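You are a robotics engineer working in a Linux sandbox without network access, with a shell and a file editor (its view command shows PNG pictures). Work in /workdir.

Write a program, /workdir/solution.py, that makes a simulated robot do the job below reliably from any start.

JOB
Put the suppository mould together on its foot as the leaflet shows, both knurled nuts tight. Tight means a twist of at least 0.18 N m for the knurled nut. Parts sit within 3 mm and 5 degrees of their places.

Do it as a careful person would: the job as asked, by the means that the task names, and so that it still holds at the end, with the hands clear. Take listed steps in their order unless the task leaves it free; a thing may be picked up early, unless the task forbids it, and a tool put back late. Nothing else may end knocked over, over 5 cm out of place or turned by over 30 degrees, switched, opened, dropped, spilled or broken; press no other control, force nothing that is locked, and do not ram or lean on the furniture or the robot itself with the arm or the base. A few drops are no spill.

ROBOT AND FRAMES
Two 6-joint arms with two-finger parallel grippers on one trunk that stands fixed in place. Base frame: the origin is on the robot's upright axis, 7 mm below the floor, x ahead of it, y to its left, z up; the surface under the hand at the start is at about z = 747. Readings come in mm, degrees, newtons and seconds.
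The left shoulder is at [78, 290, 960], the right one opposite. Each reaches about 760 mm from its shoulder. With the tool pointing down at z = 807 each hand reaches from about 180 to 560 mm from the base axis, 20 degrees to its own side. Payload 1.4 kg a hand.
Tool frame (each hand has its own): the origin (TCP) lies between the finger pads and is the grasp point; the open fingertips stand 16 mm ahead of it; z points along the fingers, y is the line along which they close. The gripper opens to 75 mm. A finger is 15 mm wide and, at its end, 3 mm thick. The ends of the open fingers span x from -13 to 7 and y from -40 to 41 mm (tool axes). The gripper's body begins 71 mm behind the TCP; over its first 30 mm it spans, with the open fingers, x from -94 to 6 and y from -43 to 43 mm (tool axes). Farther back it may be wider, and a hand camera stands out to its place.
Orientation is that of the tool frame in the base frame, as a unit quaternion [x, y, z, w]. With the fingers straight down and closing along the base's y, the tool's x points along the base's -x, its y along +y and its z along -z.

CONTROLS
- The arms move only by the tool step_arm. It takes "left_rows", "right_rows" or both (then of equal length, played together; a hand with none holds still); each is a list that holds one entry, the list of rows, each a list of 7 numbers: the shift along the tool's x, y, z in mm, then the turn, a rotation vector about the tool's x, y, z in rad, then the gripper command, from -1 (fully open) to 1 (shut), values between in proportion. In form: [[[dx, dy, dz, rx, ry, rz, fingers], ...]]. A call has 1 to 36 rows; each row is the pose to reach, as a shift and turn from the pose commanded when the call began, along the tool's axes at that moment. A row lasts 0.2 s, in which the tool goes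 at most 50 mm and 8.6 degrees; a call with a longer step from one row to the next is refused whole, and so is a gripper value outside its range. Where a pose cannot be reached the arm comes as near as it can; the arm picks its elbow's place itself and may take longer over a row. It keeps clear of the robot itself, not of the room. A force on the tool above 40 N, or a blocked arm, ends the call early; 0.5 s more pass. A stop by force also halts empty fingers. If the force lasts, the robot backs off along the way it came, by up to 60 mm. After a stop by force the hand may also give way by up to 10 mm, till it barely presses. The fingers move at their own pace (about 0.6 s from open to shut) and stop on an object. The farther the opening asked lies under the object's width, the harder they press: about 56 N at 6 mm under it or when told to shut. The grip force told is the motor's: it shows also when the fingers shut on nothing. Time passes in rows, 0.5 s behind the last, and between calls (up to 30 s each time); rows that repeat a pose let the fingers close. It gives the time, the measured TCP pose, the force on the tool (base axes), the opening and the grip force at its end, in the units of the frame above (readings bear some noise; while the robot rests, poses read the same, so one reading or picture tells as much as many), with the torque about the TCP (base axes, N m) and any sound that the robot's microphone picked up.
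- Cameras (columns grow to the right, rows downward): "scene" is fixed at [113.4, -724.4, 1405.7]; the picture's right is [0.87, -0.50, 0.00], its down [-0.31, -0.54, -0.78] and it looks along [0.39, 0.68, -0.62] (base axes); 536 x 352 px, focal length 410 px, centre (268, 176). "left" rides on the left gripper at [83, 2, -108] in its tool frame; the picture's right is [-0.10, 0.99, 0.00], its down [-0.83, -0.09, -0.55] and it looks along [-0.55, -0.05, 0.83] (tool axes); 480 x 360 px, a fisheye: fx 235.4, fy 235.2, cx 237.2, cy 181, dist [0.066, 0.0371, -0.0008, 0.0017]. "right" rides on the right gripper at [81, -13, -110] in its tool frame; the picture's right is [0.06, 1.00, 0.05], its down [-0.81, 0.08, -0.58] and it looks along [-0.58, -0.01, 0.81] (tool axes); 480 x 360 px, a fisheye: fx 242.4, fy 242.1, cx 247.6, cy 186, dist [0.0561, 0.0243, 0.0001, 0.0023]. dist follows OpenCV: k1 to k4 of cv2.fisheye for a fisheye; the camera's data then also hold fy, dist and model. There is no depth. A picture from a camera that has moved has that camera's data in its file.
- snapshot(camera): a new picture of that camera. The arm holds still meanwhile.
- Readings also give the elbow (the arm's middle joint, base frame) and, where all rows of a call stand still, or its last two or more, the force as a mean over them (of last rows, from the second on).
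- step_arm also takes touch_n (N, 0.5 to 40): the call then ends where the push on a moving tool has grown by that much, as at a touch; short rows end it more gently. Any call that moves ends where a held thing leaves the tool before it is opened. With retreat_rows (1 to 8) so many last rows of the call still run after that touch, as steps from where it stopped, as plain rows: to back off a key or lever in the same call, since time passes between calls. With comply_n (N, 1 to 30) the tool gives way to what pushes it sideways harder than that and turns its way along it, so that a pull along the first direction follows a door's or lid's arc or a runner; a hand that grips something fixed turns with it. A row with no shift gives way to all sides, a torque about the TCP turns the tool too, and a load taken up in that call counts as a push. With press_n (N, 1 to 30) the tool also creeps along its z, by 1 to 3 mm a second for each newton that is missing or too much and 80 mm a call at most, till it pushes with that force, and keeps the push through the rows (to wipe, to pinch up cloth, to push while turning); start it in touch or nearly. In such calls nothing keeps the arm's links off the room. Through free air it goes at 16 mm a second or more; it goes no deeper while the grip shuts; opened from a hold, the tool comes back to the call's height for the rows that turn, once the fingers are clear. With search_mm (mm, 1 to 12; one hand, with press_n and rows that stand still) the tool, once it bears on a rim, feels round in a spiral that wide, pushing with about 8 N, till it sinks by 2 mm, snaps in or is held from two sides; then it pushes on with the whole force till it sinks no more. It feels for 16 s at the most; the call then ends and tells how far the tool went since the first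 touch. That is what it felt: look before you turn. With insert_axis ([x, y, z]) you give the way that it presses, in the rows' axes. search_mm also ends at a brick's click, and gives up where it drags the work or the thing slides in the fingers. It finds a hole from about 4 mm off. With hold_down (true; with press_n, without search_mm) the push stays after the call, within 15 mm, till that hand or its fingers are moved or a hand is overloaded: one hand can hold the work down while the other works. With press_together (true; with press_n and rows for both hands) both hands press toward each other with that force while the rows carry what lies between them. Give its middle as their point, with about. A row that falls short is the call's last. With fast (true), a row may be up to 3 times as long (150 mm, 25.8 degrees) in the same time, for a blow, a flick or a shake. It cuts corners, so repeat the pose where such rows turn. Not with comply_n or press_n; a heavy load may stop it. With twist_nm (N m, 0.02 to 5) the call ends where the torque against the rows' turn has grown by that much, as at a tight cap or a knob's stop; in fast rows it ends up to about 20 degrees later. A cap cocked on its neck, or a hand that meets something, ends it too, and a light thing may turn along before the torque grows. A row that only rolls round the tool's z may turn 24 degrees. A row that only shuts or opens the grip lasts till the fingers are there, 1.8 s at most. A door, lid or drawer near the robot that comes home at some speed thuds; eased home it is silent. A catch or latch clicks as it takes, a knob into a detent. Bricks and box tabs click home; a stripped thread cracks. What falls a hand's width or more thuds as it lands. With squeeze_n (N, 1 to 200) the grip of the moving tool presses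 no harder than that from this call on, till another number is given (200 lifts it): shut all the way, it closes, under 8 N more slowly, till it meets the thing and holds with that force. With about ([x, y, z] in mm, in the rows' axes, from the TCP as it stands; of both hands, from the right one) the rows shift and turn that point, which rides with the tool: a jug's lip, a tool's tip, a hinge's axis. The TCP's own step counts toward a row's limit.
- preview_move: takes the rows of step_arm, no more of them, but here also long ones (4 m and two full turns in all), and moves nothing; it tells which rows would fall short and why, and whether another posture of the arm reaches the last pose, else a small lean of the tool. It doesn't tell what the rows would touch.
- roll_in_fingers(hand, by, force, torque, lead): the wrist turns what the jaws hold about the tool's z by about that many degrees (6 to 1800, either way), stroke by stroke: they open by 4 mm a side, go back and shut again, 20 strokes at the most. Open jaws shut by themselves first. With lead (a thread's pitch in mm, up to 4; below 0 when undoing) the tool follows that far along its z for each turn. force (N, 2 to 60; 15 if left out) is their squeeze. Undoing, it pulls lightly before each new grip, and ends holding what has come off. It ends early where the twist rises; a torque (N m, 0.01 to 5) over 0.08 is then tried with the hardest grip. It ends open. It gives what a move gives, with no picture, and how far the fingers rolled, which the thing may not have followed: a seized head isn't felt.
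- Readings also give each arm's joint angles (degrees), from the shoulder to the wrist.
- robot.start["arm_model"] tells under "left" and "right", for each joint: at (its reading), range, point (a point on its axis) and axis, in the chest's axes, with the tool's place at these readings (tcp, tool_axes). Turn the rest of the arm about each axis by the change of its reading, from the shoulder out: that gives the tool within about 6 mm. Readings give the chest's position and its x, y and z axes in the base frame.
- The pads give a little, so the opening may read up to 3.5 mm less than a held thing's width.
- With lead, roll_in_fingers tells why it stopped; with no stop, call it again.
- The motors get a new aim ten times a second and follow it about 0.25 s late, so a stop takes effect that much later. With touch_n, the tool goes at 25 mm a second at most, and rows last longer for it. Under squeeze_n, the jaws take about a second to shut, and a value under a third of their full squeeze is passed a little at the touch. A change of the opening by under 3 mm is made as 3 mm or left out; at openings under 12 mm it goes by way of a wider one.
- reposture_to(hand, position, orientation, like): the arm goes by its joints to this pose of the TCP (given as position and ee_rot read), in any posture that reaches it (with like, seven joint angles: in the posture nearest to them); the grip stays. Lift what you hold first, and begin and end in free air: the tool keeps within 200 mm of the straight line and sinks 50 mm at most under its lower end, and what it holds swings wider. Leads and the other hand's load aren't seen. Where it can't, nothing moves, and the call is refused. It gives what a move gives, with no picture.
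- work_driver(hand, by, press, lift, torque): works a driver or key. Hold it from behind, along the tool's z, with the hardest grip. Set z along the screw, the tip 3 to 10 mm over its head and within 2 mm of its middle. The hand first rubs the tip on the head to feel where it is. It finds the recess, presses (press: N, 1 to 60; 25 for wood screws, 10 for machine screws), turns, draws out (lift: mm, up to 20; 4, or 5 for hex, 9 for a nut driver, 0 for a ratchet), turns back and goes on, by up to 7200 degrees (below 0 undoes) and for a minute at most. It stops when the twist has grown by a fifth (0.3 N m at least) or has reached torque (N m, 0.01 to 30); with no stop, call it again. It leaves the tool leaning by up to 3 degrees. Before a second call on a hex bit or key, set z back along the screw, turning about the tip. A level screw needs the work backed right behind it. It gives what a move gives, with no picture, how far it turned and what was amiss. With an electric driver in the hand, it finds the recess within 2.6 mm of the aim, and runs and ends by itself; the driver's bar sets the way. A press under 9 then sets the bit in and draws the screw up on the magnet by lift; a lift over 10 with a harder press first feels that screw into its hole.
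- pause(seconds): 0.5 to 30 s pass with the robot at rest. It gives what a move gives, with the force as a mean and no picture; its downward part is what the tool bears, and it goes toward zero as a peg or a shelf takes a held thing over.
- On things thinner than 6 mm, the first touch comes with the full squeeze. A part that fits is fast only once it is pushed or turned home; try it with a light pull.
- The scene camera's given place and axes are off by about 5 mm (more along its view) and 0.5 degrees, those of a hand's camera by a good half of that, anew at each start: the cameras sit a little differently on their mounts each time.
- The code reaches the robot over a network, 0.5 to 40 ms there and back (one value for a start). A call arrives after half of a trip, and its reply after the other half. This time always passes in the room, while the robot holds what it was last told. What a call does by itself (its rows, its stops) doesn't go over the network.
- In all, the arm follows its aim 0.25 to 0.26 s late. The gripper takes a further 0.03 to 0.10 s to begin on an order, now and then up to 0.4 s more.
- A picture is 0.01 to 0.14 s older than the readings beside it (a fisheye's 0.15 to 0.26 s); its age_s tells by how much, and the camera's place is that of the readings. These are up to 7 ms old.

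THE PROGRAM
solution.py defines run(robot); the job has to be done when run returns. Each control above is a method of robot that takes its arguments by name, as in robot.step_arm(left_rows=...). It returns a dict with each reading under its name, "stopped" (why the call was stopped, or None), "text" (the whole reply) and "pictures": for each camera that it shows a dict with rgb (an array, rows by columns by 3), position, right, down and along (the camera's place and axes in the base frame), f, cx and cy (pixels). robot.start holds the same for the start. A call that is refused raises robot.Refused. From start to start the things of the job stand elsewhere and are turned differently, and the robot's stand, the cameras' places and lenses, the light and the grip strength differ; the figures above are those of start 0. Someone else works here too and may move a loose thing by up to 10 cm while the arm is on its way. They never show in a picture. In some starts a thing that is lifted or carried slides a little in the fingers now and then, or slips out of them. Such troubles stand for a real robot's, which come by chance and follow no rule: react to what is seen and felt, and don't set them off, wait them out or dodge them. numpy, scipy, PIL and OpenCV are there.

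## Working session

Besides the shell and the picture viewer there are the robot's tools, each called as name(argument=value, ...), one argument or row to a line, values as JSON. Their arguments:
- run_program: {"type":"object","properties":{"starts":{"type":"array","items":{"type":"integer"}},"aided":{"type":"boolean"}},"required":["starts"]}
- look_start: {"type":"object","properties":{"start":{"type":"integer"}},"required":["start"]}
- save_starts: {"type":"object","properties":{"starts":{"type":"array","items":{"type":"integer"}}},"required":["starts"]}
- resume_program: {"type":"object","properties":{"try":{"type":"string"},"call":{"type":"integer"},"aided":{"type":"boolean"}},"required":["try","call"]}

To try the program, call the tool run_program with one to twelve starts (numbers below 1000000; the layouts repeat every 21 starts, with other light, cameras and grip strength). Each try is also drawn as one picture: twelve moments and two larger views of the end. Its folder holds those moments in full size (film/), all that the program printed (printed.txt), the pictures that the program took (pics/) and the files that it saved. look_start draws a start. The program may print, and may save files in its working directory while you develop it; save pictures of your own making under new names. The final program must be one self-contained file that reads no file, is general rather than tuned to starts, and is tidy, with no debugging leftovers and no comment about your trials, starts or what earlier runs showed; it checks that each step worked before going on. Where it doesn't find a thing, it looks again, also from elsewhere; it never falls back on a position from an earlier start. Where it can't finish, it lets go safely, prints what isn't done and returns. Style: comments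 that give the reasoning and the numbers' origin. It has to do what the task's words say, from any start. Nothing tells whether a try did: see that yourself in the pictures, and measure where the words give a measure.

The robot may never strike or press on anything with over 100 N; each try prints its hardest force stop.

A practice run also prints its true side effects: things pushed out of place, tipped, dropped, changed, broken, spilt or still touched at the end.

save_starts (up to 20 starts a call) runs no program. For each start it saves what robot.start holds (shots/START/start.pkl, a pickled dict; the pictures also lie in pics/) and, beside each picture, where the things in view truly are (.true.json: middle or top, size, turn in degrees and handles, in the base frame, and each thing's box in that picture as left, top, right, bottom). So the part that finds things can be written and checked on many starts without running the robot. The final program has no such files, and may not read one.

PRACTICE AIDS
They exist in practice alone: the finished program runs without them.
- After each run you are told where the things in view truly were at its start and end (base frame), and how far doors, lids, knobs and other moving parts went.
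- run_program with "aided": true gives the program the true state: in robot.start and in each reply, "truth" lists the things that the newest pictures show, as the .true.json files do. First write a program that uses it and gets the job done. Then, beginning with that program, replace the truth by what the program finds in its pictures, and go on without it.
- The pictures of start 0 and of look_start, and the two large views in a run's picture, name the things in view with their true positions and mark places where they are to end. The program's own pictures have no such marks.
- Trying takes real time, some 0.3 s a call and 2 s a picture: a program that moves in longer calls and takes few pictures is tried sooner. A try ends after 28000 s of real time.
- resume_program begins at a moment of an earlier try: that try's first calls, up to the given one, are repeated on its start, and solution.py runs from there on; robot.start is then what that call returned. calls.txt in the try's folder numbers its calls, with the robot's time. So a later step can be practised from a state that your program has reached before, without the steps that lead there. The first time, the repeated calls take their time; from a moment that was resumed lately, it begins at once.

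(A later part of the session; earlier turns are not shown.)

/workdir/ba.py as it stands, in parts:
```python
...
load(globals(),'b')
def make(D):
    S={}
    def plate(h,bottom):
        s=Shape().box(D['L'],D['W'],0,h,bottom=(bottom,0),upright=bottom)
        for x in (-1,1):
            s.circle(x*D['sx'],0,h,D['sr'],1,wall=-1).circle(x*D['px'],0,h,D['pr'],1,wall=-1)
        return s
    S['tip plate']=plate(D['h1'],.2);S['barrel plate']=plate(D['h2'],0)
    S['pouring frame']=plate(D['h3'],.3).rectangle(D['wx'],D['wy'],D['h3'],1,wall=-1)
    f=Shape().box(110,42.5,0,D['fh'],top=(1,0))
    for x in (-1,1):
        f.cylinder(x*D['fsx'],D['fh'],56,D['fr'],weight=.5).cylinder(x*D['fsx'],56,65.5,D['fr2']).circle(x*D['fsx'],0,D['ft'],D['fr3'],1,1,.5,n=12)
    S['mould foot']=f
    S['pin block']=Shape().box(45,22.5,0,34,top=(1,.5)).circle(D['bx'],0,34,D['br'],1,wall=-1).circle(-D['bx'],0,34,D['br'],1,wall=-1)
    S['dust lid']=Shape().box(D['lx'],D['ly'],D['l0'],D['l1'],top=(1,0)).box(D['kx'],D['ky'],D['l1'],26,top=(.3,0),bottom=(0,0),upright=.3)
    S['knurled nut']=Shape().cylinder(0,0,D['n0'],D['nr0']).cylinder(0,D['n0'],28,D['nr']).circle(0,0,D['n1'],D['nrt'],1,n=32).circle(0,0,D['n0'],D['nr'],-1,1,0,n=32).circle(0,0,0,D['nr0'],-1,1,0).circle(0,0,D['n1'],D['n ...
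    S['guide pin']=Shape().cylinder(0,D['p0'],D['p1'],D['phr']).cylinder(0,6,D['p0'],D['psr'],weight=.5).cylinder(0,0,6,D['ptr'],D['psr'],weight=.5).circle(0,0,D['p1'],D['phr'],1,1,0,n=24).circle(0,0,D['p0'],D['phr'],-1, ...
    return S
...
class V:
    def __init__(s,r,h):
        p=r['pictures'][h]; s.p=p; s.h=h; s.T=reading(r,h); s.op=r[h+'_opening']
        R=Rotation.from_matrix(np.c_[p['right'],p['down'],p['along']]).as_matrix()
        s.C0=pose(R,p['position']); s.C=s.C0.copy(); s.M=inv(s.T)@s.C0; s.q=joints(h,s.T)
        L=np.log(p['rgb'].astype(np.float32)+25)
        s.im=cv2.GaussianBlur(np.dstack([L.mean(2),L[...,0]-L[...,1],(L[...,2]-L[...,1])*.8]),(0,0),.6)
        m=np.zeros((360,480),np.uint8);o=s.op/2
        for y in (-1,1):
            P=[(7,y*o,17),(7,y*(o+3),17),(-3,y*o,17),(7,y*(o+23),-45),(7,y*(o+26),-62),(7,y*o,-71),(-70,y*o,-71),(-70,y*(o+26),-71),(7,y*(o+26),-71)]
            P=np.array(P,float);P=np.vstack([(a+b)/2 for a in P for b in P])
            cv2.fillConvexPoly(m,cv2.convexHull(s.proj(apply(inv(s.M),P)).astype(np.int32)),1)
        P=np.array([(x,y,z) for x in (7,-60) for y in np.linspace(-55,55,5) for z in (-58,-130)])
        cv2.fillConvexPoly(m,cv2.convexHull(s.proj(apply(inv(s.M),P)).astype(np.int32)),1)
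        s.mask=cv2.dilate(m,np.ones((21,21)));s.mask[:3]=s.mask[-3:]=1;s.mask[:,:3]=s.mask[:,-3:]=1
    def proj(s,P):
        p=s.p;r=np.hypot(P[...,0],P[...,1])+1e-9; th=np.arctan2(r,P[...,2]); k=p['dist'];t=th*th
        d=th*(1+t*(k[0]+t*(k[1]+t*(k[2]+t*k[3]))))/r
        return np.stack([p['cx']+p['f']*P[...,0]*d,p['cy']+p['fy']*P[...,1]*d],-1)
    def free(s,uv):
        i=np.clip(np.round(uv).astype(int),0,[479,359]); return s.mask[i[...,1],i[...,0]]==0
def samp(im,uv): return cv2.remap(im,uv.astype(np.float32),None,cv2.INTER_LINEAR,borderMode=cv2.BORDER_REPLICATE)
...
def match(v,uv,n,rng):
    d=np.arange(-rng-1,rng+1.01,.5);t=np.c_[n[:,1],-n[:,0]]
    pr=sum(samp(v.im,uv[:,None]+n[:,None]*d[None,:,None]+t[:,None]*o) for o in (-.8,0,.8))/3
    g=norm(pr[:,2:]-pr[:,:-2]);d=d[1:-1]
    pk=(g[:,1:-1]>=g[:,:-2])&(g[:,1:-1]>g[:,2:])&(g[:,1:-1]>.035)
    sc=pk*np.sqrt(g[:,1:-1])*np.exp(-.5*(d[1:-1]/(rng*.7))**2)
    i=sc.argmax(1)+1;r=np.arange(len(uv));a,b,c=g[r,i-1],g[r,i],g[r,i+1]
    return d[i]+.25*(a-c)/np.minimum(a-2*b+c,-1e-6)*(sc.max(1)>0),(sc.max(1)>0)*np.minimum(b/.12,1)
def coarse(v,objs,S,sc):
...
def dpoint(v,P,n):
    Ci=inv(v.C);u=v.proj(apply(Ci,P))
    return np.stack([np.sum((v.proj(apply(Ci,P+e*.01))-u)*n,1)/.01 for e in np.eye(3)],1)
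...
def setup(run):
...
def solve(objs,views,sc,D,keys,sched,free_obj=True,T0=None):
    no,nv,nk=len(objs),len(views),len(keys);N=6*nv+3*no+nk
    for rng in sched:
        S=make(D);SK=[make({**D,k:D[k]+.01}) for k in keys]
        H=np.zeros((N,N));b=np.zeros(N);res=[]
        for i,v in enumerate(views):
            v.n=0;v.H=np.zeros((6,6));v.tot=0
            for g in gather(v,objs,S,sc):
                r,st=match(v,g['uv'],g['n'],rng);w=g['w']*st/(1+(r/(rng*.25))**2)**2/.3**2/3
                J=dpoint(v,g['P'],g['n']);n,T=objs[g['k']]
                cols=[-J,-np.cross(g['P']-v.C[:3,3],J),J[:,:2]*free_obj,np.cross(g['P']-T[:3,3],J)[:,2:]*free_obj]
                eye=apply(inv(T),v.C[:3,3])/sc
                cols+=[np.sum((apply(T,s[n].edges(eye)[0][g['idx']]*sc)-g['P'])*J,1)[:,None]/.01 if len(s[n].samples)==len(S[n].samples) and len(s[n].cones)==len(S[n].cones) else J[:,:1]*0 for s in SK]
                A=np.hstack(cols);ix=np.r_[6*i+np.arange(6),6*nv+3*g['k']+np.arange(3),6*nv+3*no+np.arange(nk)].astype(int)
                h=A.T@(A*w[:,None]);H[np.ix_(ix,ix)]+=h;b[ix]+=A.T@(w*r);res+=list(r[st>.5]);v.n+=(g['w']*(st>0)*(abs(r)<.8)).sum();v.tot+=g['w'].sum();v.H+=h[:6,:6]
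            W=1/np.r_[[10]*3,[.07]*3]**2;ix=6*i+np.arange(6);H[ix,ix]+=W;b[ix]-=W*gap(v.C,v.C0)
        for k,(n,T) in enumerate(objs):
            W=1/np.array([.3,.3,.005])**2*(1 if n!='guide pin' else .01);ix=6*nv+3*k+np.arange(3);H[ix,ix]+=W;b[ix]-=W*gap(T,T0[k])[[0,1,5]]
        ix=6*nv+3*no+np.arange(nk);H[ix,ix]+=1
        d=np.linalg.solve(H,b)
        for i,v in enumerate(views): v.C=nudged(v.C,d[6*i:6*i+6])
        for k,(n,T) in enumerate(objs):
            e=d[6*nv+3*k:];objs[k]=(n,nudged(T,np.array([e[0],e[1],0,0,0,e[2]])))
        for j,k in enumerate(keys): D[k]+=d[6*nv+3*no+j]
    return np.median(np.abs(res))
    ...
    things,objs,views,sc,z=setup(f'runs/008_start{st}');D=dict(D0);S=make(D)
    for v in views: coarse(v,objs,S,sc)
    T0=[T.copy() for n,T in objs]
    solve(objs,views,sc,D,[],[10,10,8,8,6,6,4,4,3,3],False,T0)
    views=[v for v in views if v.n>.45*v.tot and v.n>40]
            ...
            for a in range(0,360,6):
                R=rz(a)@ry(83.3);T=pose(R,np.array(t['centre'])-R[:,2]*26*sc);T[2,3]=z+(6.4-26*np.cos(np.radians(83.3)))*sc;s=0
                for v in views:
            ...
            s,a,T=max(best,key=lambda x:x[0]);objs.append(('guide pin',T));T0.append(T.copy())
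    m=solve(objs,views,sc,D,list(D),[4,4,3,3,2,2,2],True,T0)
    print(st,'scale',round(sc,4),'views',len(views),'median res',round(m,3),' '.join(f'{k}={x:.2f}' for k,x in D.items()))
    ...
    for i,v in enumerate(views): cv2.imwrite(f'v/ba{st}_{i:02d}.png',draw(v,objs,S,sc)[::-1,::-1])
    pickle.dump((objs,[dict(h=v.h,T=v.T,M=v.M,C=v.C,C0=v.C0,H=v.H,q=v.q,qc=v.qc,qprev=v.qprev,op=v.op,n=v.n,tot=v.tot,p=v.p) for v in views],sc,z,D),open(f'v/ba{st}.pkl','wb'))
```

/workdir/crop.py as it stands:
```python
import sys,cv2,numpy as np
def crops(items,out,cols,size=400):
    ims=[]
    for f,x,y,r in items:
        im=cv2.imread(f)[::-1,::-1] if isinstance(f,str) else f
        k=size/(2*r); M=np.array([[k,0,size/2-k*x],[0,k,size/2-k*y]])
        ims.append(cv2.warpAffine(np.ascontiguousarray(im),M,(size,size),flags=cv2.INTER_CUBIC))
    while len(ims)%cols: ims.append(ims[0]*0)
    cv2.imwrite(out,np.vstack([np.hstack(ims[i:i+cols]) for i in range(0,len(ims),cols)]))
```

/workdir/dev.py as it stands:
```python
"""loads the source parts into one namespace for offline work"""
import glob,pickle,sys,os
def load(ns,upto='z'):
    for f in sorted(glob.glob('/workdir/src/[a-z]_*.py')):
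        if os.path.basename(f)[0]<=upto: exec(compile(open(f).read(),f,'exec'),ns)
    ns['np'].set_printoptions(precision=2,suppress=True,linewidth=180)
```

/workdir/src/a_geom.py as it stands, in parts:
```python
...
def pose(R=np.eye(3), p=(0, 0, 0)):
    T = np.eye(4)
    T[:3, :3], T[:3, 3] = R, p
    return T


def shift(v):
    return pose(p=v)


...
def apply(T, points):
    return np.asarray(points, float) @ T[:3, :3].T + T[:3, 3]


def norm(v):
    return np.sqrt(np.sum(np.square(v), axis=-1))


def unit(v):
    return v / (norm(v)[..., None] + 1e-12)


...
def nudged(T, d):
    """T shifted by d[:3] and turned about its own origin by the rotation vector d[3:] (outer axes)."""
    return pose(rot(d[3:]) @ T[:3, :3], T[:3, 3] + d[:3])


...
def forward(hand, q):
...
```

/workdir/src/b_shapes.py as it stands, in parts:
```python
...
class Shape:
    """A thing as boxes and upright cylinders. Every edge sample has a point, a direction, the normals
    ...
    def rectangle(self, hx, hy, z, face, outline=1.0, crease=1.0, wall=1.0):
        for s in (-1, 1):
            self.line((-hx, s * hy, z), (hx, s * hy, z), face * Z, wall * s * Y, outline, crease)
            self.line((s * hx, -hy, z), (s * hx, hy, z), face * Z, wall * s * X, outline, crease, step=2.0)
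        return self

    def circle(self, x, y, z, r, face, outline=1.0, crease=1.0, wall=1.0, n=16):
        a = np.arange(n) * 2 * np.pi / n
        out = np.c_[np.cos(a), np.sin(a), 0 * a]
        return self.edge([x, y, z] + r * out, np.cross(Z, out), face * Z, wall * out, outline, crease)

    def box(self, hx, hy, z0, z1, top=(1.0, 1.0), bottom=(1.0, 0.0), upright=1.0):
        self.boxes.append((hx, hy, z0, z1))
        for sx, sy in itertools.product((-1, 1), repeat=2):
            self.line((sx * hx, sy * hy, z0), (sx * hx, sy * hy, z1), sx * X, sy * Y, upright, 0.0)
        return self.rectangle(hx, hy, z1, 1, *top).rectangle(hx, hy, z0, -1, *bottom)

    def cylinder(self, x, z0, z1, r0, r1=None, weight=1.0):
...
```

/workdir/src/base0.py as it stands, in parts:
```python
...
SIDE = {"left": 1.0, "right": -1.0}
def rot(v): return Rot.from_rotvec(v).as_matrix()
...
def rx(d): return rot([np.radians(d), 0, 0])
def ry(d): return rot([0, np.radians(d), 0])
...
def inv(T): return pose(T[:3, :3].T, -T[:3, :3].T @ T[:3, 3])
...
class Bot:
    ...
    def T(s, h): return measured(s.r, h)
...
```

View /workdir/v/a.png

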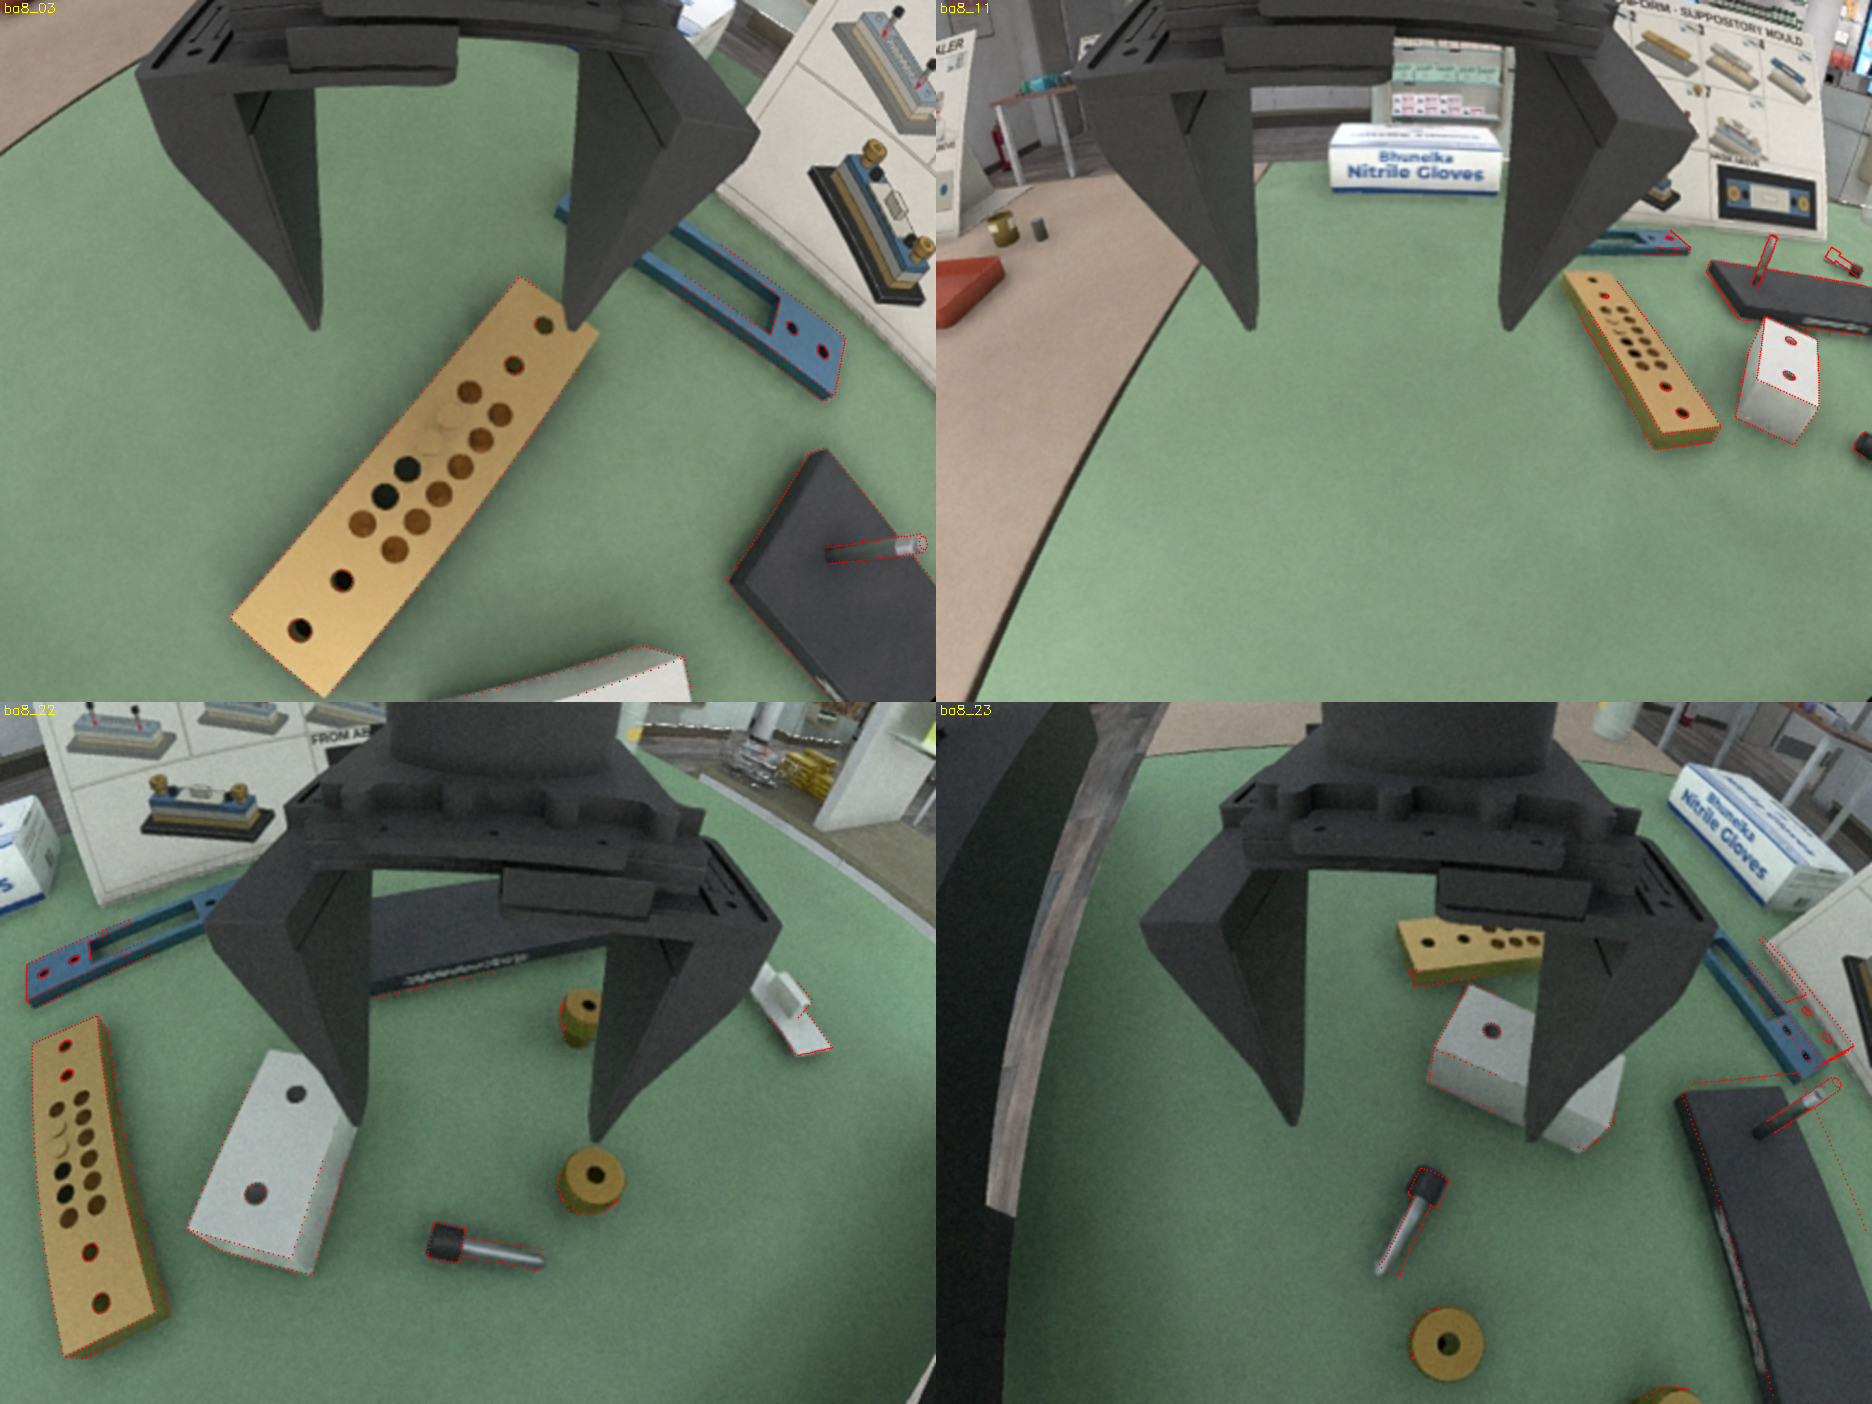

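```bash
cd /workdir; python3 - <<'E'
s=open('ba.py').read()
s=s.replace("L=np.log(p['rgb'].astype(np.float32)+25)","L=(p['rgb'].astype(np.float32)/128)**GAM/GAM")
s=s.replace("def make(D):","GAM=float(os.environ.get('GAM',1))\ndef make(D):")
s=s.replace("cylinder(0,D['n0'],28,D['nr'])","cylinder(0,D['n0'],27,D['nr'])").replace("56,65.5,D['fr2']","56,64.5,D['fr2']")
s=s.replace("def cylinderX","")
import re
s=re.sub(r"D0=dict\(.*\)\n","D0=dict(L=92,W=22,sx=78,sr=4.4,px=54,pr=4.2,h1=14,h2=18.1,h3=10,wx=42.1,wy=15.1,fh=12,fsx=78,fr=4,fr2=4,ft=67.3,fr3=3,bx=24,br=4.5,lx=44,ly=19.2,l0=6.5,l1=9,kx=15.3,ky=5.3,n0=15.9,nr0=8.5,nr=14,nrt=13.2,n1=29,nh=4,p0=38.1,p1=52,phr=8,psr=3.7,ptr=2)\n",s)
s=s.replace("    for v in views: coarse(v,objs,S,sc)\n","""    import kin
    old=pickle.load(open(f'v/ba{st}.pkl','rb'))[1]
    for h in SIDE:
        x=kin.fit([v for v in old if v['h']==h],kin.FULL)[0]
        for v in views:
            if v.h==h: v.C=kin.predict(v.__dict__,x); v.C0=v.C.copy()
""").replace("[10,10,8,8,6,6,4,4,3,3]","[6,6,4,4,3,3]").replace("[[10]*3,[.07]*3]","[[4]*3,[.015]*3]").replace("f'v/ba{st}.pkl','wb'","f'v/bb{st}.pkl','wb'")
s=s.replace("np.cos(np.radians(83.3)))*sc","0)*sc")
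open('ba.py','w').write(s)
E
cat > kin.py <<'E'
from dev import *
load(globals(),'a')
# x: 0-5 joint offsets, 6-11 base, 12-17 mount, 18-23 sag, 24-29 backlash by drive dir, 30-35 gain, 36-41 backlash by gravity
def grav(h,q):
    def U(q):
        p=90-q[1]-q[2]-q[3];r=np.radians([90-q[1],FOREARM_BEND-q[1]-q[2],p]);z=np.cumsum(np.array([264,252.2,74])*np.sin(r))
        return (1.5*z[0]*.5+1*(z[0]+z[1])/2+.45*(z[1]+z[2])/2+.4*z[2]+.75*(apply(forward(h,q),[-35,0,-105])[2]-960))*9.81e-3
    return np.array([(U(q)-U(q+e*.01))/np.radians(.01) for e in np.eye(6)])
def predict(v,x):
    if 'g' not in v: v['g']=grav(v['h'],v['q'])
    q=v['q']+x[:6]+x[18:24]*v['g']+x[24:30]*np.tanh((v['q']-v['qprev'])/.3)+x[30:36]*(v['q']-[0,40,80,50,90,0])/100+x[36:42]*np.tanh(v['g']/.05)
    S=shift(SHOULDER[v['h']])
    return S@pose(rot(np.radians(x[9:12])),x[6:9])@inv(S)@forward(v['h'],q)@nudged(v['M'],np.r_[x[12:15],np.radians(x[15:18])])
def sig(off=1,base=0,mount=1,sag=0,back=0,gain=0,gb=0):
    return np.r_[[2*off]*6,[3*base]*3,[1*base]*3,[3*mount]*3,[.4*mount]*3,np.array([0,.2,.2,.7,.7,.7])*sag,[.3*back]*6,[1*gain]*6,np.array([0,0,0,.3,.3,.3])*gb]
FULL=sig(1,1,1,1,0,0)
def fit(V,s):
    x=np.zeros(42);ix=np.nonzero(s)[0]
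    Ws=[np.linalg.cholesky(np.linalg.inv(np.linalg.inv(v['H']+np.eye(6)*1e-6)*4+np.diag(np.r_[[.3]*3,[.001]*3]**2))).T for v in V]
    for it in range(8):
        H=np.diag(1/s[ix]**2);b=-x[ix]/s[ix]**2;E=[];R=[]
        if it in(0,3): Js=[np.array([gap(predict(v,x+np.eye(42)[i]*.01),predict(v,x))/.01 for i in ix]).T for v in V]
        for v,W,J in zip(V,Ws,Js):
            g=gap(v['C'],predict(v,x));r=W@g;w=1/(1+r@r/(20 if it>2 else 2000));A=W@J;H+=w*A.T@A;b+=w*A.T@r;E.append(np.sqrt(r@r/6))
            R.append(gap(v['C']@inv(v['M']),predict(v,x)@inv(v['M'])))
        x[ix]+=np.linalg.solve(H,b)
    return x,np.array(E),np.array(R)
if __name__=='__main__':
    data=[]
    for st in (8,0,4,2,14,7):
        V=pickle.load(open(f'v/bb{st}.pkl','rb'))[1]
        data+=[[v for v in V if v['h']==h and v['op']>70 and v['n']>150] for h in SIDE]
    for name,s in dict(off=sig(),base=sig(base=1),sag=sig(sag=1),sagbase=sig(sag=1,base=1),sbback=sig(sag=1,base=1,back=1),sbgain=sig(sag=1,base=1,gain=1),sbgb=sig(sag=1,base=1,gb=1),all=sig(1,1,1,1,1,1,1)).items():
        out=[fit(V,s) for V in data];R=np.vstack([o[2] for o in out])
        print(name,np.array([np.median(o[1]) for o in out]),np.median(norm(R[:,:3])).round(2),np.degrees(np.median(norm(R[:,3:]))).round(2))
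    Xs=np.array([o[0] for o in out])
    for k in range(7): print(Xs.mean(0)[6*k:6*k+6],Xs.std(0)[6*k:6*k+6])
E
export OMP_NUM_THREADS=1 OPENBLAS_NUM_THREADS=1; (GAM=2 python3 ba.py 8 > v/o1.txt 2>&1 & GAM=2 python3 ba.py 2 > v/o2.txt 2>&1; wait); cat v/o1.txt v/o2.txt;  (python3 ba.py 8 0 4 > v/o1.txt 2>&1 & python3 ba.py 2 14 7 > v/o2.txt 2>&1; wait); cat v/o1.txt v/o2.txt; python3 kin.py
```

```text
8 scale 1.0594 views 43 median res 0.124 L=92.19 W=22.00 sx=78.20 sr=4.49 px=54.16 pr=4.29 h1=14.01 h2=17.90 h3=9.78 wx=42.29 wy=15.21 fh=16.13 fsx=78.21 fr=3.93 fr2=3.92 ft=67.70 fr3=2.85 bx=24.07 br=4.79 lx=43.79 ly=18.90 l0=8.43 l1=8.82 kx=14.80 ky=5.52 n0=16.80 nr0=8.57 nr=14.27 nrt=12.99 n1=29.05 nh=4.22 p0=34.98 p1=47.75 phr=7.78 psr=2.03 ptr=2.50
2 scale 1.0395 views 45 median res 0.144 L=92.12 W=22.00 sx=78.14 sr=4.47 px=54.10 pr=4.25 h1=14.26 h2=17.44 h3=9.56 wx=42.27 wy=15.33 fh=15.50 fsx=78.26 fr=3.92 fr2=3.86 ft=67.43 fr3=2.56 bx=24.06 br=4.82 lx=43.92 ly=18.79 l0=8.07 l1=8.73 kx=14.92 ky=5.55 n0=16.85 nr0=8.46 nr=14.18 nrt=12.97 n1=29.08 nh=4.27 p0=34.63 p1=47.83 phr=7.22 psr=2.66 ptr=2.33
8 scale 1.0594 views 44 median res 0.151 L=92.24 W=22.12 sx=78.16 sr=4.27 px=54.12 pr=4.04 h1=13.90 h2=17.25 h3=9.39 wx=42.05 wy=15.00 fh=15.49 fsx=78.24 fr=3.90 fr2=3.92 ft=67.28 fr3=2.92 bx=24.06 br=4.58 lx=43.97 ly=19.02 l0=7.68 l1=8.48 kx=15.17 ky=5.41 n0=16.47 nr0=8.43 nr=14.10 nrt=13.10 n1=28.75 nh=3.90 p0=34.93 p1=47.35 phr=7.60 psr=2.11 ptr=2.95
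0 scale 0.9406 views 43 median res 0.167 L=92.43 W=22.21 sx=78.22 sr=3.92 px=54.15 pr=3.68 h1=13.85 h2=16.97 h3=8.86 wx=41.84 wy=14.71 fh=14.98 fsx=78.06 fr=3.80 fr2=4.01 ft=67.03 fr3=2.93 bx=24.01 br=4.39 lx=43.71 ly=18.89 l0=7.65 l1=9.47 kx=15.12 ky=5.75 n0=16.80 nr0=8.18 nr=13.98 nrt=13.13 n1=29.11 nh=3.75 p0=35.79 p1=48.15 phr=7.56 psr=2.13 ptr=2.32
4 scale 0.9578 views 49 median res 0.221 L=92.11 W=22.11 sx=78.06 sr=4.28 px=54.06 pr=4.03 h1=12.65 h2=16.29 h3=8.19 wx=41.96 wy=15.01 fh=13.35 fsx=78.22 fr=3.86 fr2=3.78 ft=66.01 fr3=2.45 bx=24.00 br=4.50 lx=44.05 ly=19.00 l0=6.80 l1=7.73 kx=15.43 ky=5.18 n0=15.72 nr0=8.52 nr=14.05 nrt=12.98 n1=27.98 nh=4.09 p0=35.59 p1=48.20 phr=7.76 psr=2.90 ptr=2.42
2 scale 1.0395 views 46 median res 0.162 L=92.24 W=22.13 sx=78.15 sr=4.21 px=54.10 pr=3.99 h1=14.12 h2=17.54 h3=9.37 wx=42.00 wy=15.09 fh=15.48 fsx=78.34 fr=3.84 fr2=3.85 ft=67.57 fr3=2.65 bx=24.03 br=4.69 lx=43.74 ly=18.80 l0=7.15 l1=9.05 kx=15.04 ky=5.58 n0=16.70 nr0=8.30 nr=14.08 nrt=13.07 n1=29.04 nh=4.01 p0=34.47 p1=47.33 phr=7.48 psr=2.92 ptr=2.50
14 scale 1.0422 views 47 median res 0.215 L=92.25 W=22.12 sx=78.17 sr=4.36 px=54.16 pr=4.15 h1=13.68 h2=18.37 h3=9.57 wx=42.14 wy=15.15 fh=13.80 fsx=78.27 fr=3.85 fr2=3.75 ft=66.48 fr3=2.48 bx=23.96 br=4.49 lx=43.74 ly=18.86 l0=7.07 l1=8.62 kx=14.75 ky=5.39 n0=16.01 nr0=8.58 nr=14.10 nrt=13.07 n1=28.30 nh=4.03 p0=36.00 p1=49.03 phr=7.52 psr=3.07 ptr=3.09
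7 scale 0.99 views 49 median res 0.192 L=92.08 W=22.08 sx=78.00 sr=4.22 px=54.02 pr=4.02 h1=11.81 h2=17.31 h3=8.92 wx=42.05 wy=15.09 fh=13.74 fsx=78.37 fr=3.82 fr2=3.91 ft=65.81 fr3=2.93 bx=24.00 br=4.50 lx=44.01 ly=19.02 l0=5.60 l1=6.46 kx=15.70 ky=4.83 n0=14.50 nr0=8.61 nr=13.95 nrt=13.14 n1=26.95 nh=3.96 p0=34.44 p1=47.73 phr=7.37 psr=3.33 ptr=2.57
off [2.85 4.05 3.34 1.84 3.61 3.6  3.55 4.61 2.25 4.46 2.37 4.02] 2.76 0.39
base [1.54 1.71 1.16 1.71 1.56 1.99 1.48 1.85 1.78 1.84 1.58 2.08] 1.32 0.28
sag [2.51 3.45 2.79 1.6  2.52 3.7  2.63 3.58 2.16 3.76 1.91 3.74] 2.28 0.4
sagbase [1.43 1.33 0.95 1.39 1.59 1.67 1.1  1.39 1.41 1.23 1.4  1.68] 1.1 0.25
sbback [0.77 1.06 0.86 1.37 1.55 1.65 0.91 1.31 1.13 1.08 1.25 1.19] 0.98 0.22
sbgain [1.19 1.23 0.87 1.28 1.61 1.88 0.98 1.33 1.5  1.26 1.16 1.26] 1.03 0.21
sbgb [1.4  1.16 0.95 1.42 1.47 1.59 1.16 1.47 1.53 1.13 1.34 1.6 ] 1.06 0.23
all [0.66 0.98 0.82 1.19 1.47 1.39 0.8  1.09 1.05 1.05 1.13 1.16] 0.85 0.17
[0.09 0.16 0.02 0.5  0.32 0.36] [0.28 0.6  0.49 1.94 1.25 1.79]
[ 2.16 -0.38 -1.44  0.01 -0.61  0.02] [7.99 2.35 2.14 0.26 0.31 0.07]
[ 0.88  1.99  0.09 -0.08 -0.11 -0.06] [2.03 1.4  2.78 0.18 0.15 0.07]
[0.   0.03 0.02 0.23 0.02 0.03] [0.   0.04 0.07 0.27 0.2  0.04]
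[-0.27 -0.04 -0.02  0.02 -0.05 -0.07] [0.11 0.03 0.09 0.1  0.12 0.07]
[-0.2   0.23  0.13  0.08 -0.22 -0.05] [0.3  0.4  0.28 0.4  0.56 0.09]
[0.   0.   0.   0.11 0.09 0.09] [0.   0.   0.   0.06 0.1  0.16]
```

```bash
cd /workdir
python3 - <<'E'
s=open('ba.py').read()
s=s.replace("os.environ.get('GAM',1)","os.environ.get('GAM',2.2)").replace("box(110,42.5,0,D['fh']","box(D['fx'],D['fy'],D['f0'],D['fh']")
s=s.replace("fh=12,","fh=16,fx=110.2,fy=42.5,f0=2,").replace("sr=4.4","sr=4.5").replace("l0=6.5","l0=6").replace("n0=15.9","n0=17").replace("psr=3.7","psr=3.9")
s=s.replace("T[2,3]=z+(6.4-26*0)*sc","T[2,3]=z+(6.5-26*R[2,2])*sc").replace("open(f'v/ba{st}.pkl','rb')","open(f'v/bb{st}.pkl','rb')")
s=s.replace("pk=(g[:,1:-1]>=g[:,:-2])&(g[:,1:-1]>g[:,2:])&(g[:,1:-1]>.035)","gn=g/np.sqrt(cv2.blur(pr[...,0],(7,1))[:,1:-1]*2.2+.03)\n    pk=(g[:,1:-1]>=g[:,:-2])&(g[:,1:-1]>g[:,2:])&(gn[:,1:-1]>.035)").replace("sc=pk*np.sqrt(g[:,1:-1])","sc=pk*np.sqrt(gn[:,1:-1])").replace("np.minimum(b/.12,1)","np.minimum(gn[r,i]/.12,1)")
s=s.replace("m=solve(objs,views,sc,D,list(D),[4,4,3,3,2,2,2],True,T0)","solve(objs,views,sc,D,[],[4,3,3],True,T0)\n    for v in views: v.C0=v.C.copy()\n    m=solve(objs,views,sc,D,[k for k in D if k not in ('h1',)],[3,3,2,2,2],True,T0)")
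open('ba.py','w').write(s)
E
export OMP_NUM_THREADS=1 OPENBLAS_NUM_THREADS=1; (python3 ba.py 8 0 4 > v/o1.txt 2>&1 & python3 ba.py 2 14 7 > v/o2.txt 2>&1; wait); cat v/o1.txt v/o2.txt | cut -c1-50; cat > t4.py <<'E'
from ba import *
Ds=[pickle.load(open(f'v/bb{st}.pkl','rb'))[4] for st in (8,0,4,2,14,7)]
print(' '.join(f"{k}={np.mean([D[k] for D in Ds]):.2f}({np.std([D[k] for D in Ds]):.2f})" for k in Ds[0]))
PT={'tip plate':[(x,y,14) for x in (-66,66,-86,86) for y in (-12,12)],'barrel plate':[(x,y,18) for x in (-66,66,-86,86) for y in (-12,12)],'pouring frame':[(x,y,10) for x in (-66,66,-86,86) for y in (-12,12)],'mould foot':[(x,y,16) for x in (-40,0,40) for y in (-25,25)],'pin block':[(0,0,34),(0,10,34),(0,0,3)],'dust lid':[(-30,0,9),(30,0,9)],'knurled nut':[(9,0,28),(-9,0,28),(0,9,28),(0,0,3),(0,0,18)],'guide pin':[(0,0,45)]}
for st in (8,0,4,2,14,7):
  objs,Vs,sc,z,D=pickle.load(open(f'v/bb{st}.pkl','rb'))
  for h in SIDE:
    acc={};ms=[]
    for d in Vs:
        if d['h']!=h: continue
        v=V({'pictures':{h:d['p']},h+'_opening':d['op'],h+'_position':d['T'][:3,3],h+'_ee_rot':Rotation.from_matrix(d['T'][:3,:3]).as_quat()},h)
        L=np.log(cv2.blur(d['p']['rgb'].astype(np.float32),(3,3))+8);F=np.dstack([L[...,0]-L[...,1],L[...,2]-L[...,1],L[...,1]])
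        g=(F[...,0]+F[...,1]<-.2)&(F[...,0]<-.05)&(F[...,1]<-.02)&(v.mask==0);m=np.median(F[g],0);ms.append(m)
        acc.setdefault('mat',[]).append(F[g][::500]-m)
        for n,T in objs:
            uv=v.proj(apply(inv(d['C'])@T,np.array(PT[n])*sc));uv=uv[v.free(uv)]
            if len(uv): acc.setdefault(n,[]).append(samp(F,uv[None])[0]-m)
    print(st,h[0],(np.mean(ms,0)*100).astype(int),' '.join(n[:3]+str((np.median(np.vstack(acc[n]),0)*100).astype(int)) for n in sorted(acc) if n!='mat'),'mat',(np.percentile(np.vstack(acc['mat']),[2,98],axis=0)*100).astype(int).T.ravel())
E
python3 t4.py
```

```text
8 scale 1.0594 views 44 median res 0.12 L=92.09 W=
0 scale 0.9406 views 43 median res 0.126 L=92.30 W
4 scale 0.9578 views 49 median res 0.121 L=91.96 W
2 scale 1.0395 views 49 median res 0.122 L=92.19 W
14 scale 1.0422 views 47 median res 0.115 L=92.16 
7 scale 0.99 views 49 median res 0.122 L=92.09 W=2
L=92.13(0.11) W=21.94(0.04) sx=78.18(0.07) sr=4.50(0.04) px=54.14(0.05) pr=4.30(0.04) h1=14.00(0.00) h2=18.12(0.07) h3=9.81(0.04) wx=42.34(0.05) wy=15.28(0.05) fh=16.51(0.09) fx=109.73(0.16) fy=42.15(0.11) f0=3.32(0.06) fsx=78.10(0.08) fr=3.94(0.01) fr2=3.86(0.06) ft=67.69(0.10) fr3=2.80(0.06) bx=24.05(0.04) br=4.70(0.15) lx=43.77(0.10) ly=18.82(0.05) l0=8.04(0.19) l1=8.87(0.23) kx=15.18(0.24) ky=5.45(0.06) n0=16.84(0.03) nr0=8.55(0.08) nr=14.21(0.07) nrt=12.96(0.04) n1=29.03(0.05) nh=4.29(0.02) p0=37.86(0.21) p1=50.97(0.26) phr=7.82(0.05) psr=3.53(0.23) ptr=2.25(0.30)
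8 l [-17 -20 507] bar[14 16  8] dus[17 18 36] gui[  12   16 -101] knu[ 35 -34 -16] mou[ 16  21 -60] pin[17 17 33] pou[ -9  36 -22] tip[ 34 -16   1] mat [ -1   4  -1   6 -45  13]
8 r [-24 -19 495] bar[15 21 21] dus[17 19 32] gui[ 14  19 -95] knu[ 37 -38 -20] mou[ 16  23 -65] pin[17 18 38] pou[ -5  36 -12] tip[ 32 -10  11] mat [ -2   9  -3  11 -88  17]
0 l [-13 -12 472] bar[17 11 -2] dus[17 11 17] gui[  12   10 -105] knu[ 30 -43 -29] mou[ 17  16 -63] pin[18 13 37] pou[-12  35 -10] tip[ 31 -27  -5] mat [ -1   2  -1   2 -31  18]
0 r [-17  -8 490] bar[19 12  8] dus[20 11 33] gui[ 15  13 -92] knu[ 31 -56 -12] mou[ 18  18 -66] pin[20 12 45] pou[-4 35  5] tip[ 29 -28  20] mat [ -1   2  -1   2 -44  13]
4 l [-35 -14 476] bar[22 18 16] dus[26 18 46] gui[ 22  21 -79] knu[ 34 -37 -13] mou[ 21  24 -52] pou[ -2  47 -10] tip[ 43 -29  12] mat [ -2  10  -2   7 -44  17]
4 r [-29 -11 478] bar[22 19 22] dus[24 19 36] gui[ 20  20 -88] knu[ 38 -31  -9] mou[ 19  24 -51] pou[ 3 35  0] tip[ 36 -13  28] mat [ -2   7  -2   3 -35  12]
2 l [-23 -27 479] bar[20 24  1] dus[22 24 40] gui[ 19  22 -95] knu[ 33 -29 -13] mou[ 22  28 -58] pin[23 24 37] pou[ -7  58 -19] tip[38 -9 11] mat [ -1  10  -2  12 -76  11]
2 r [-26 -32 494] bar[20 23 16] dus[21 19 36] gui[ 19  21 -92] knu[ 28 -29 -13] mou[ 20  23 -62] pin[21 19 35] pou[  2  41 -26] tip[30 -3 11] mat [ -1  19  -2  19 -67  17]
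14 l [-22 -10 500] bar[23 12 18] dus[24 10 20] gui[ 20  11 -96] knu[ 32 -27 -43] mou[ 23  15 -63] pin[24 10 27] pou[ -4  37 -25] tip[ 29 -14 -19] mat [ -2   7  -2   2 -56  17]
14 r [-26  -4 494] bar[21 12 20] dus[27 10 14] gui[ 23  11 -97] knu[ 43 -40 -28] mou[ 25  16 -69] pin[26  9 29] pou[  7  25 -10] tip[ 37 -25 -10] mat [ -1   3  -2   1 -38  12]
7 l [-33 -26 485] bar[22 28 35] dus[24 25 38] gui[ 18  26 -86] knu[ 28 -22 -12] mou[ 22  30 -55] pou[ -6  48 -14] tip[36 -9  4] mat [ -2  17  -2  20 -72  16]
7 r [-26 -29 476] bar[22 33 33] dus[27 30 35] gui[ 20  28 -89] knu[ 39 -25   9] mou[ 23  36 -46] pou[ 0 46  2] tip[ 44 -16  17] mat [ -2  11  -3  10 -45  13]
```

```bash
cd /workdir; sed -i '/#DEV/d' src/b_shapes.py; cat > src/c_parts.py <<'E'
# The kit at its nominal size, measured in close pictures. At a given start all of it is larger or
# smaller by one common factor, which is estimated along with the poses.
STUD_X, PIN_X = 78.0, 54.0              # the holes' distances from a plate's middle
FOOT_TOP, STUD_TOP = 16.8, 67.6
PLATES = {"tip plate": 14.0, "barrel plate": 18.0, "pouring frame": 10.0}   # thickness, in the leaflet's order
STACK_TOP = FOOT_TOP + sum(PLATES.values())
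PIN_SHAFT, PIN_LENGTH = 38.0, 51.5
NUT_HUB, NUT_HEIGHT = 16.8, 29.0
LID_PLUG, LID_HEIGHT = 6.0, 26.0


def resting(shape, R):
    """The pose in which a shape, turned by R, stands on the plane z = 0."""
    return pose(R, -Z * (shape.samples[:, :3] @ R[2]).min())


class Kind:
    """A sort of part: its shape, points of known colour, and the ways in which it can lie (the usual one first)."""

    def __init__(self, name, shape, probes, ways, count=1):
        self.name, self.shape, self.count = name, shape, count
        self.probes = {colour: np.array(list(points), float) for colour, points in probes.items()}
        self.ways = [way if way.shape == (4, 4) else resting(shape, way) for way in ways]
        self.hull = shape.samples[::2, :3]
        self.middle = (self.hull.min(0) + self.hull.max(0)) / 2 * Z


def plate_kind(name, colour, sides):
    """sides: how well the lower edges show; the polished walls mirror the mat."""
    top = PLATES[name]
    shape = Shape().box(92, 21.95, 0, top, bottom=(sides, 0.0), upright=sides)
    for s in (-1, 1):
        shape.circle(s * STUD_X, 0, top, 4.5, 1, wall=-1).circle(s * PIN_X, 0, top, 4.3, 1, wall=-1)
    if name == "pouring frame":
        shape.rectangle(42.25, 15.25, top, 1, wall=-1)
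    return Kind(name, shape, {colour: itertools.product((-85, -45, 0, 45, 85), (-18, 18), [top])}, [np.eye(3)])


def foot_kind():
    shape = Shape().box(109.5, 42.1, 3.3, FOOT_TOP - .3, top=(1.0, 0.0))
    for x in (-STUD_X, STUD_X):
        shape.cylinder(x, FOOT_TOP, 56, 3.95, weight=.5).cylinder(x, 56, 66, 3.9)
        shape.circle(x, 0, STUD_TOP, 2.8, 1, crease=.5, n=12)
    return Kind("foot", shape, {"dark": itertools.product((-100, -40, 40, 100), (-33, 0, 33), [12])}, [np.eye(4)])


def pin_kind():
    """The origin is at the tip, z runs to the head."""
    shape = Shape().cylinder(0, PIN_SHAFT, PIN_LENGTH, 7.85).cylinder(0, 5, PIN_SHAFT, 3.7, weight=.4)
    shape.cylinder(0, 0, 5, 2.0, 3.7, weight=.4).circle(0, 0, 0, 2.0, -1, .5, 0.0, n=8)
    shape.circle(0, 0, PIN_LENGTH, 7.6, 1, crease=0.0, n=24).circle(0, 0, PIN_SHAFT, 7.7, -1, crease=0.0, n=24)
    probes = {"dark": [(3, 0, 42), (-3, 0, 47), (0, 4, 45), (0, -4, 45)], "metal": [(0, 0, z) for z in (8, 15, 22)]}
    return Kind("guide pin", shape, probes, [pose(ry(83.2), 3.4 * Z), ry(180)], count=2)


def nut_kind():
    shape = Shape().cylinder(0, 0, NUT_HUB, 8.55).cylinder(0, NUT_HUB, NUT_HEIGHT - 1, 14.15)
    shape.circle(0, 0, NUT_HEIGHT, 13.0, 1, n=32).circle(0, 0, NUT_HEIGHT, 4.3, 1, wall=-1)
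    shape.circle(0, 0, NUT_HUB, 14.1, -1, crease=0.0, n=32).circle(0, 0, 0, 8.55, -1, crease=0.0)
    probes = {"brass": [(10, 0, 26), (-10, 0, 26), (0, 10, 26), (0, -10, 26), (5, 0, 3), (-5, 0, 3)]}
    return Kind("nut", shape, probes, [np.eye(3), ry(90), ry(71.5), ry(180)], count=2)


def lid_kind():
    shape = Shape().box(43.8, 18.85, LID_PLUG, 9, top=(1.0, 1.0), bottom=(0.0, 0.0), upright=0.0)
    shape.box(15.1, 5.45, 9, LID_HEIGHT, top=(.3, 0.0), bottom=(0.0, 0.0), upright=.3)
    return Kind("lid", shape, {"light": itertools.product((-39, 0, 39), (-14, 14), [9])}, [np.eye(4)])


def block_kind():
    """The block that the pins are kept in. It is no part of the mould, only something to keep clear of."""
    shape = Shape().box(45, 22.5, 0, 34, top=(1.0, .3), bottom=(1.0, .3))
    probes = {"bare": itertools.product((-40, 40), (-18, 18), (5, 29)), "light": [(0, 0, 34), (45, 0, 17), (0, 22, 17)]}
    return Kind("pin block", shape, probes, [np.eye(3), rx(90), ry(-90)])


KINDS = {kind.name: kind for kind in (
    foot_kind(), plate_kind("tip plate", "brass", .2), plate_kind("barrel plate", "light", 0.0),
    plate_kind("pouring frame", "blue", .3), lid_kind(), block_kind(), nut_kind(), pin_kind())}


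E
cat > fing.py <<'E'
from ba import *
# finger silhouettes: polylines
ZS=np.array([13,5,-5,-15,-30,-45,-56.]);ZB=np.array([13,5,-5,-20,-38.])
x0=np.r_[[3,5,8,12,18,23,25],[-4,-10,-18,-30,-45],16.5,1.5].astype(float)
def model(x,op):
    P=[];A=[];W=[];o=op/2
    for s in(-1,1):
        L1=np.c_[6+0*ZS,s*(o+x[:7]),ZS];L2=np.c_[x[7:12],s*o+0*ZB,ZB]
        for L,sg in((L1,s),(L2,-s)):
            for a,b in zip(L,L[1:]):
                n=int(abs(a[2]-b[2])/2);t=(np.arange(n)+.5)/n;P+=list(a+t[:,None]*(b-a));A+=[unit(b-a)*sg]*n;W+=[1 if L is L1 or op>40 else 0]*n
        P+=[np.array([2,s*(o+1.2),x[12]])];A+=[Y];W+=[4]
    return np.array(P),np.array(A),np.array(W,float)
groups=[]
for st in (8,0,4,2,14,7):
    vs=setup(f'runs/008_start{st}')[2]
    for h in SIDE: g=[v for v in vs if v.h==h];groups.append([v for v in g if v.op<70]+[v for v in g if v.op>70][::5])
for s in range(40):
    d=pickle.load(open(f'shots/{s}/start.pkl','rb'));groups+=[[V(d,h)] for h in SIDE]
def geo(v,M,x):
    P,A,W=model(x,v.op);v.C=M;uv=v.proj(apply(inv(M),P));t=unit(v.proj(apply(inv(M),P+A*.1))-uv);return P,uv,np.c_[-t[:,1],t[:,0]],W*(uv[:,1]<355)
Ms=[]
for g in groups:
    v=g[-1];P,uv,n,W=geo(v,v.M,x0);a=np.arange(-8,8.1,1);d=np.array(list(itertools.product(a,a,a)))
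    U=v.proj((P[None]-d[:,None]-v.M[:3,3])@v.M[:3,:3]);im=cv2.GaussianBlur(np.log(v.im[...,0]+.03),(0,0),1.5)
    s=(np.clip(samp(im,U-n*2)-samp(im,U+n*2),-.3,.6)*W).sum(1);Ms.append(nudged(v.M,np.r_[d[s.argmax()],0,0,0]))
x=x0.copy();nk=len(x)
for rng in (5,4,3,3,2,2,2,2):
    N=6*len(groups)+nk;H=np.zeros((N,N));b=np.zeros(N);res=[]
    for i,g in enumerate(groups):
        for v in g:
            P,uv,n,W=geo(v,Ms[i],x);r,st=match(v,uv,n,rng);w=W*st/(1+(r/(rng*.25))**2)**2/.25;J=dpoint(v,P,n)
            A=np.hstack([-J,-np.cross(P-Ms[i][:3,3],J)]+[np.sum((model(x+e*.01,v.op)[0]-P)*J,1)[:,None]/.01 for e in np.eye(nk)])
            ix=np.r_[6*i+np.arange(6),N-nk+np.arange(nk)];H[np.ix_(ix,ix)]+=A.T@(A*w[:,None]);b[ix]+=A.T@(w*r);res+=list(r[(st>.5)&(W>0)])
        Wp=1/np.r_[[2]*3,[.004]*3]**2;ix=6*i+np.arange(6);H[ix,ix]+=Wp;b[ix]-=Wp*gap(Ms[i],g[0].M)
    ix=N-nk+np.arange(nk);H[ix,ix]+=.1;d=np.linalg.solve(H,b);x+=d[-nk:];Ms=[nudged(M,d[6*i:6*i+6]) for i,M in enumerate(Ms)]
G=np.array([gap(M,g[0].M) for M,g in zip(Ms,groups)]);G[:,3:]*=57.3
print(x,np.median(np.abs(res)),G.mean(0),G.std(0))
import kin
for i,(st,h) in enumerate(itertools.product((8,0,4,2,14,7),SIDE)):
    Vs=[v for v in pickle.load(open(f'v/bb{st}.pkl','rb'))[1] if v['h']==h and v['n']>150]
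    xx,E,R=kin.fit(Vs,kin.sig(1,2,1,1,1));print(G[i],xx[12:15],'base',xx[6:12],'back',xx[24:30],np.median(norm(R[:,:3])).round(2),np.degrees(np.median(norm(R[:,3:]))).round(2))
E
python3 fing.py; python3 -c "
from crop import *
im=[cv2.imread(f'shots/{s}/pics/000_scene.png') for s in (15,11,4,13)]
crops([(im[0],110,260,100),(im[1],110,260,100),(im[2],430,260,100),(im[3],430,260,100)],'v/a.png',4)"
```

```text
[  3.73   5.21   6.78  10.03  16.39  22.62  24.25 -10.1  -17.39 -23.79 -33.66 -46.39  18.76   1.5 ] 0.15102876722812653 [ 0.29  1.    3.03 -0.08  0.06 -0.03] [2.29 1.85 2.85 0.17 0.11 0.13]
[ 1.17  0.1   3.93 -0.26  0.13 -0.1 ] [ 1.97  0.49 -0.31] base [-7.09 -2.11  1.12 -0.15 -0.77 -0.16] back [-0.4  -0.02 -0.04 -0.05 -0.13 -0.17] 0.74 0.1
[ 5.19  3.67 -1.96 -0.22 -0.18 -0.15] [ 6.14  4.31 -5.96] base [-7.93 -0.52 -0.89  0.14 -0.9   0.19] back [-0.21 -0.04 -0.03 -0.03 -0.08 -0.06] 0.61 0.17
[ 0.69  2.02  1.96  0.1   0.31 -0.53] [ 0.89  2.95 -2.34] base [14.68  5.12 -3.38  0.1  -1.19  0.35] back [-0.15 -0.03 -0.05  0.02  0.07 -0.09] 0.67 0.1
[-0.56  0.97  4.39 -0.22  0.04 -0.28] [-0.05  1.46  1.71] base [-0.53  0.11 -1.05 -0.01 -0.69  0.09] back [-0.28 -0.06  0.06  0.06  0.06  0.01] 0.71 0.15
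[ 0.32 -0.25  5.44  0.11  0.07  0.19] [ 1.48 -0.5   2.1 ] base [-6.68  2.59 -0.43  0.08 -1.31  0.16] back [-0.17 -0.03  0.03  0.06 -0.11 -0.08] 0.58 0.11
[ 0.76  0.14  3.44 -0.22  0.24 -0.46] [ 0.71  1.56 -1.33] base [10.11 -0.44 -7.23 -0.06 -1.07  0.02] back [-0.36 -0.07  0.03  0.12 -0.13 -0.09] 0.84 0.13
[ 0.34  1.91  4.03 -0.44  0.07  0.15] [0.79 1.63 0.73] base [-7.65 -0.62  2.23  0.11 -0.95  0.08] back [-0.33 -0.05 -0.07 -0.05 -0.11 -0.14] 0.6 0.12
[-0.44  0.84  5.43 -0.1   0.07 -0.1 ] [0.27 1.25 2.62] base [13.04 -1.56 -0.95 -0.37 -0.87  0.2 ] back [-0.17 -0.1  -0.12 -0.15 -0.04  0.01] 0.68 0.13
[-3.1   3.58  7.14 -0.11 -0.   -0.5 ] [-2.25  4.43  3.42] base [ 1.49 -2.51 -0.31  0.12 -0.5   0.1 ] back [-0.28 -0.08 -0.07 -0.05 -0.15 -0.04] 0.66 0.14
[-0.4   0.51  6.43 -0.13  0.01 -0.3 ] [-0.79  1.28  2.82] base [12.11 -2.3  -6.06 -0.4  -0.44 -0.35] back [-0.21 -0.13 -0.01  0.11  0.02 -0.08] 0.95 0.11
[-1.1   2.14  2.59  0.09 -0.01  0.02] [-0.21  2.09  0.03] base [-1.76 -2.09 -0.87  0.05 -0.61  0.03] back [-0.26 -0.03  0.03  0.11 -0.08 -0.09] 0.93 0.15
[ 0.05  2.83  1.78  0.06  0.08 -0.01] [ 0.62  3.54 -1.72] base [ 8.1   3.12 -5.03  0.08 -0.18 -0.05] back [-0.37 -0.09  0.05  0.14 -0.09 -0.13] 0.76 0.17
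```

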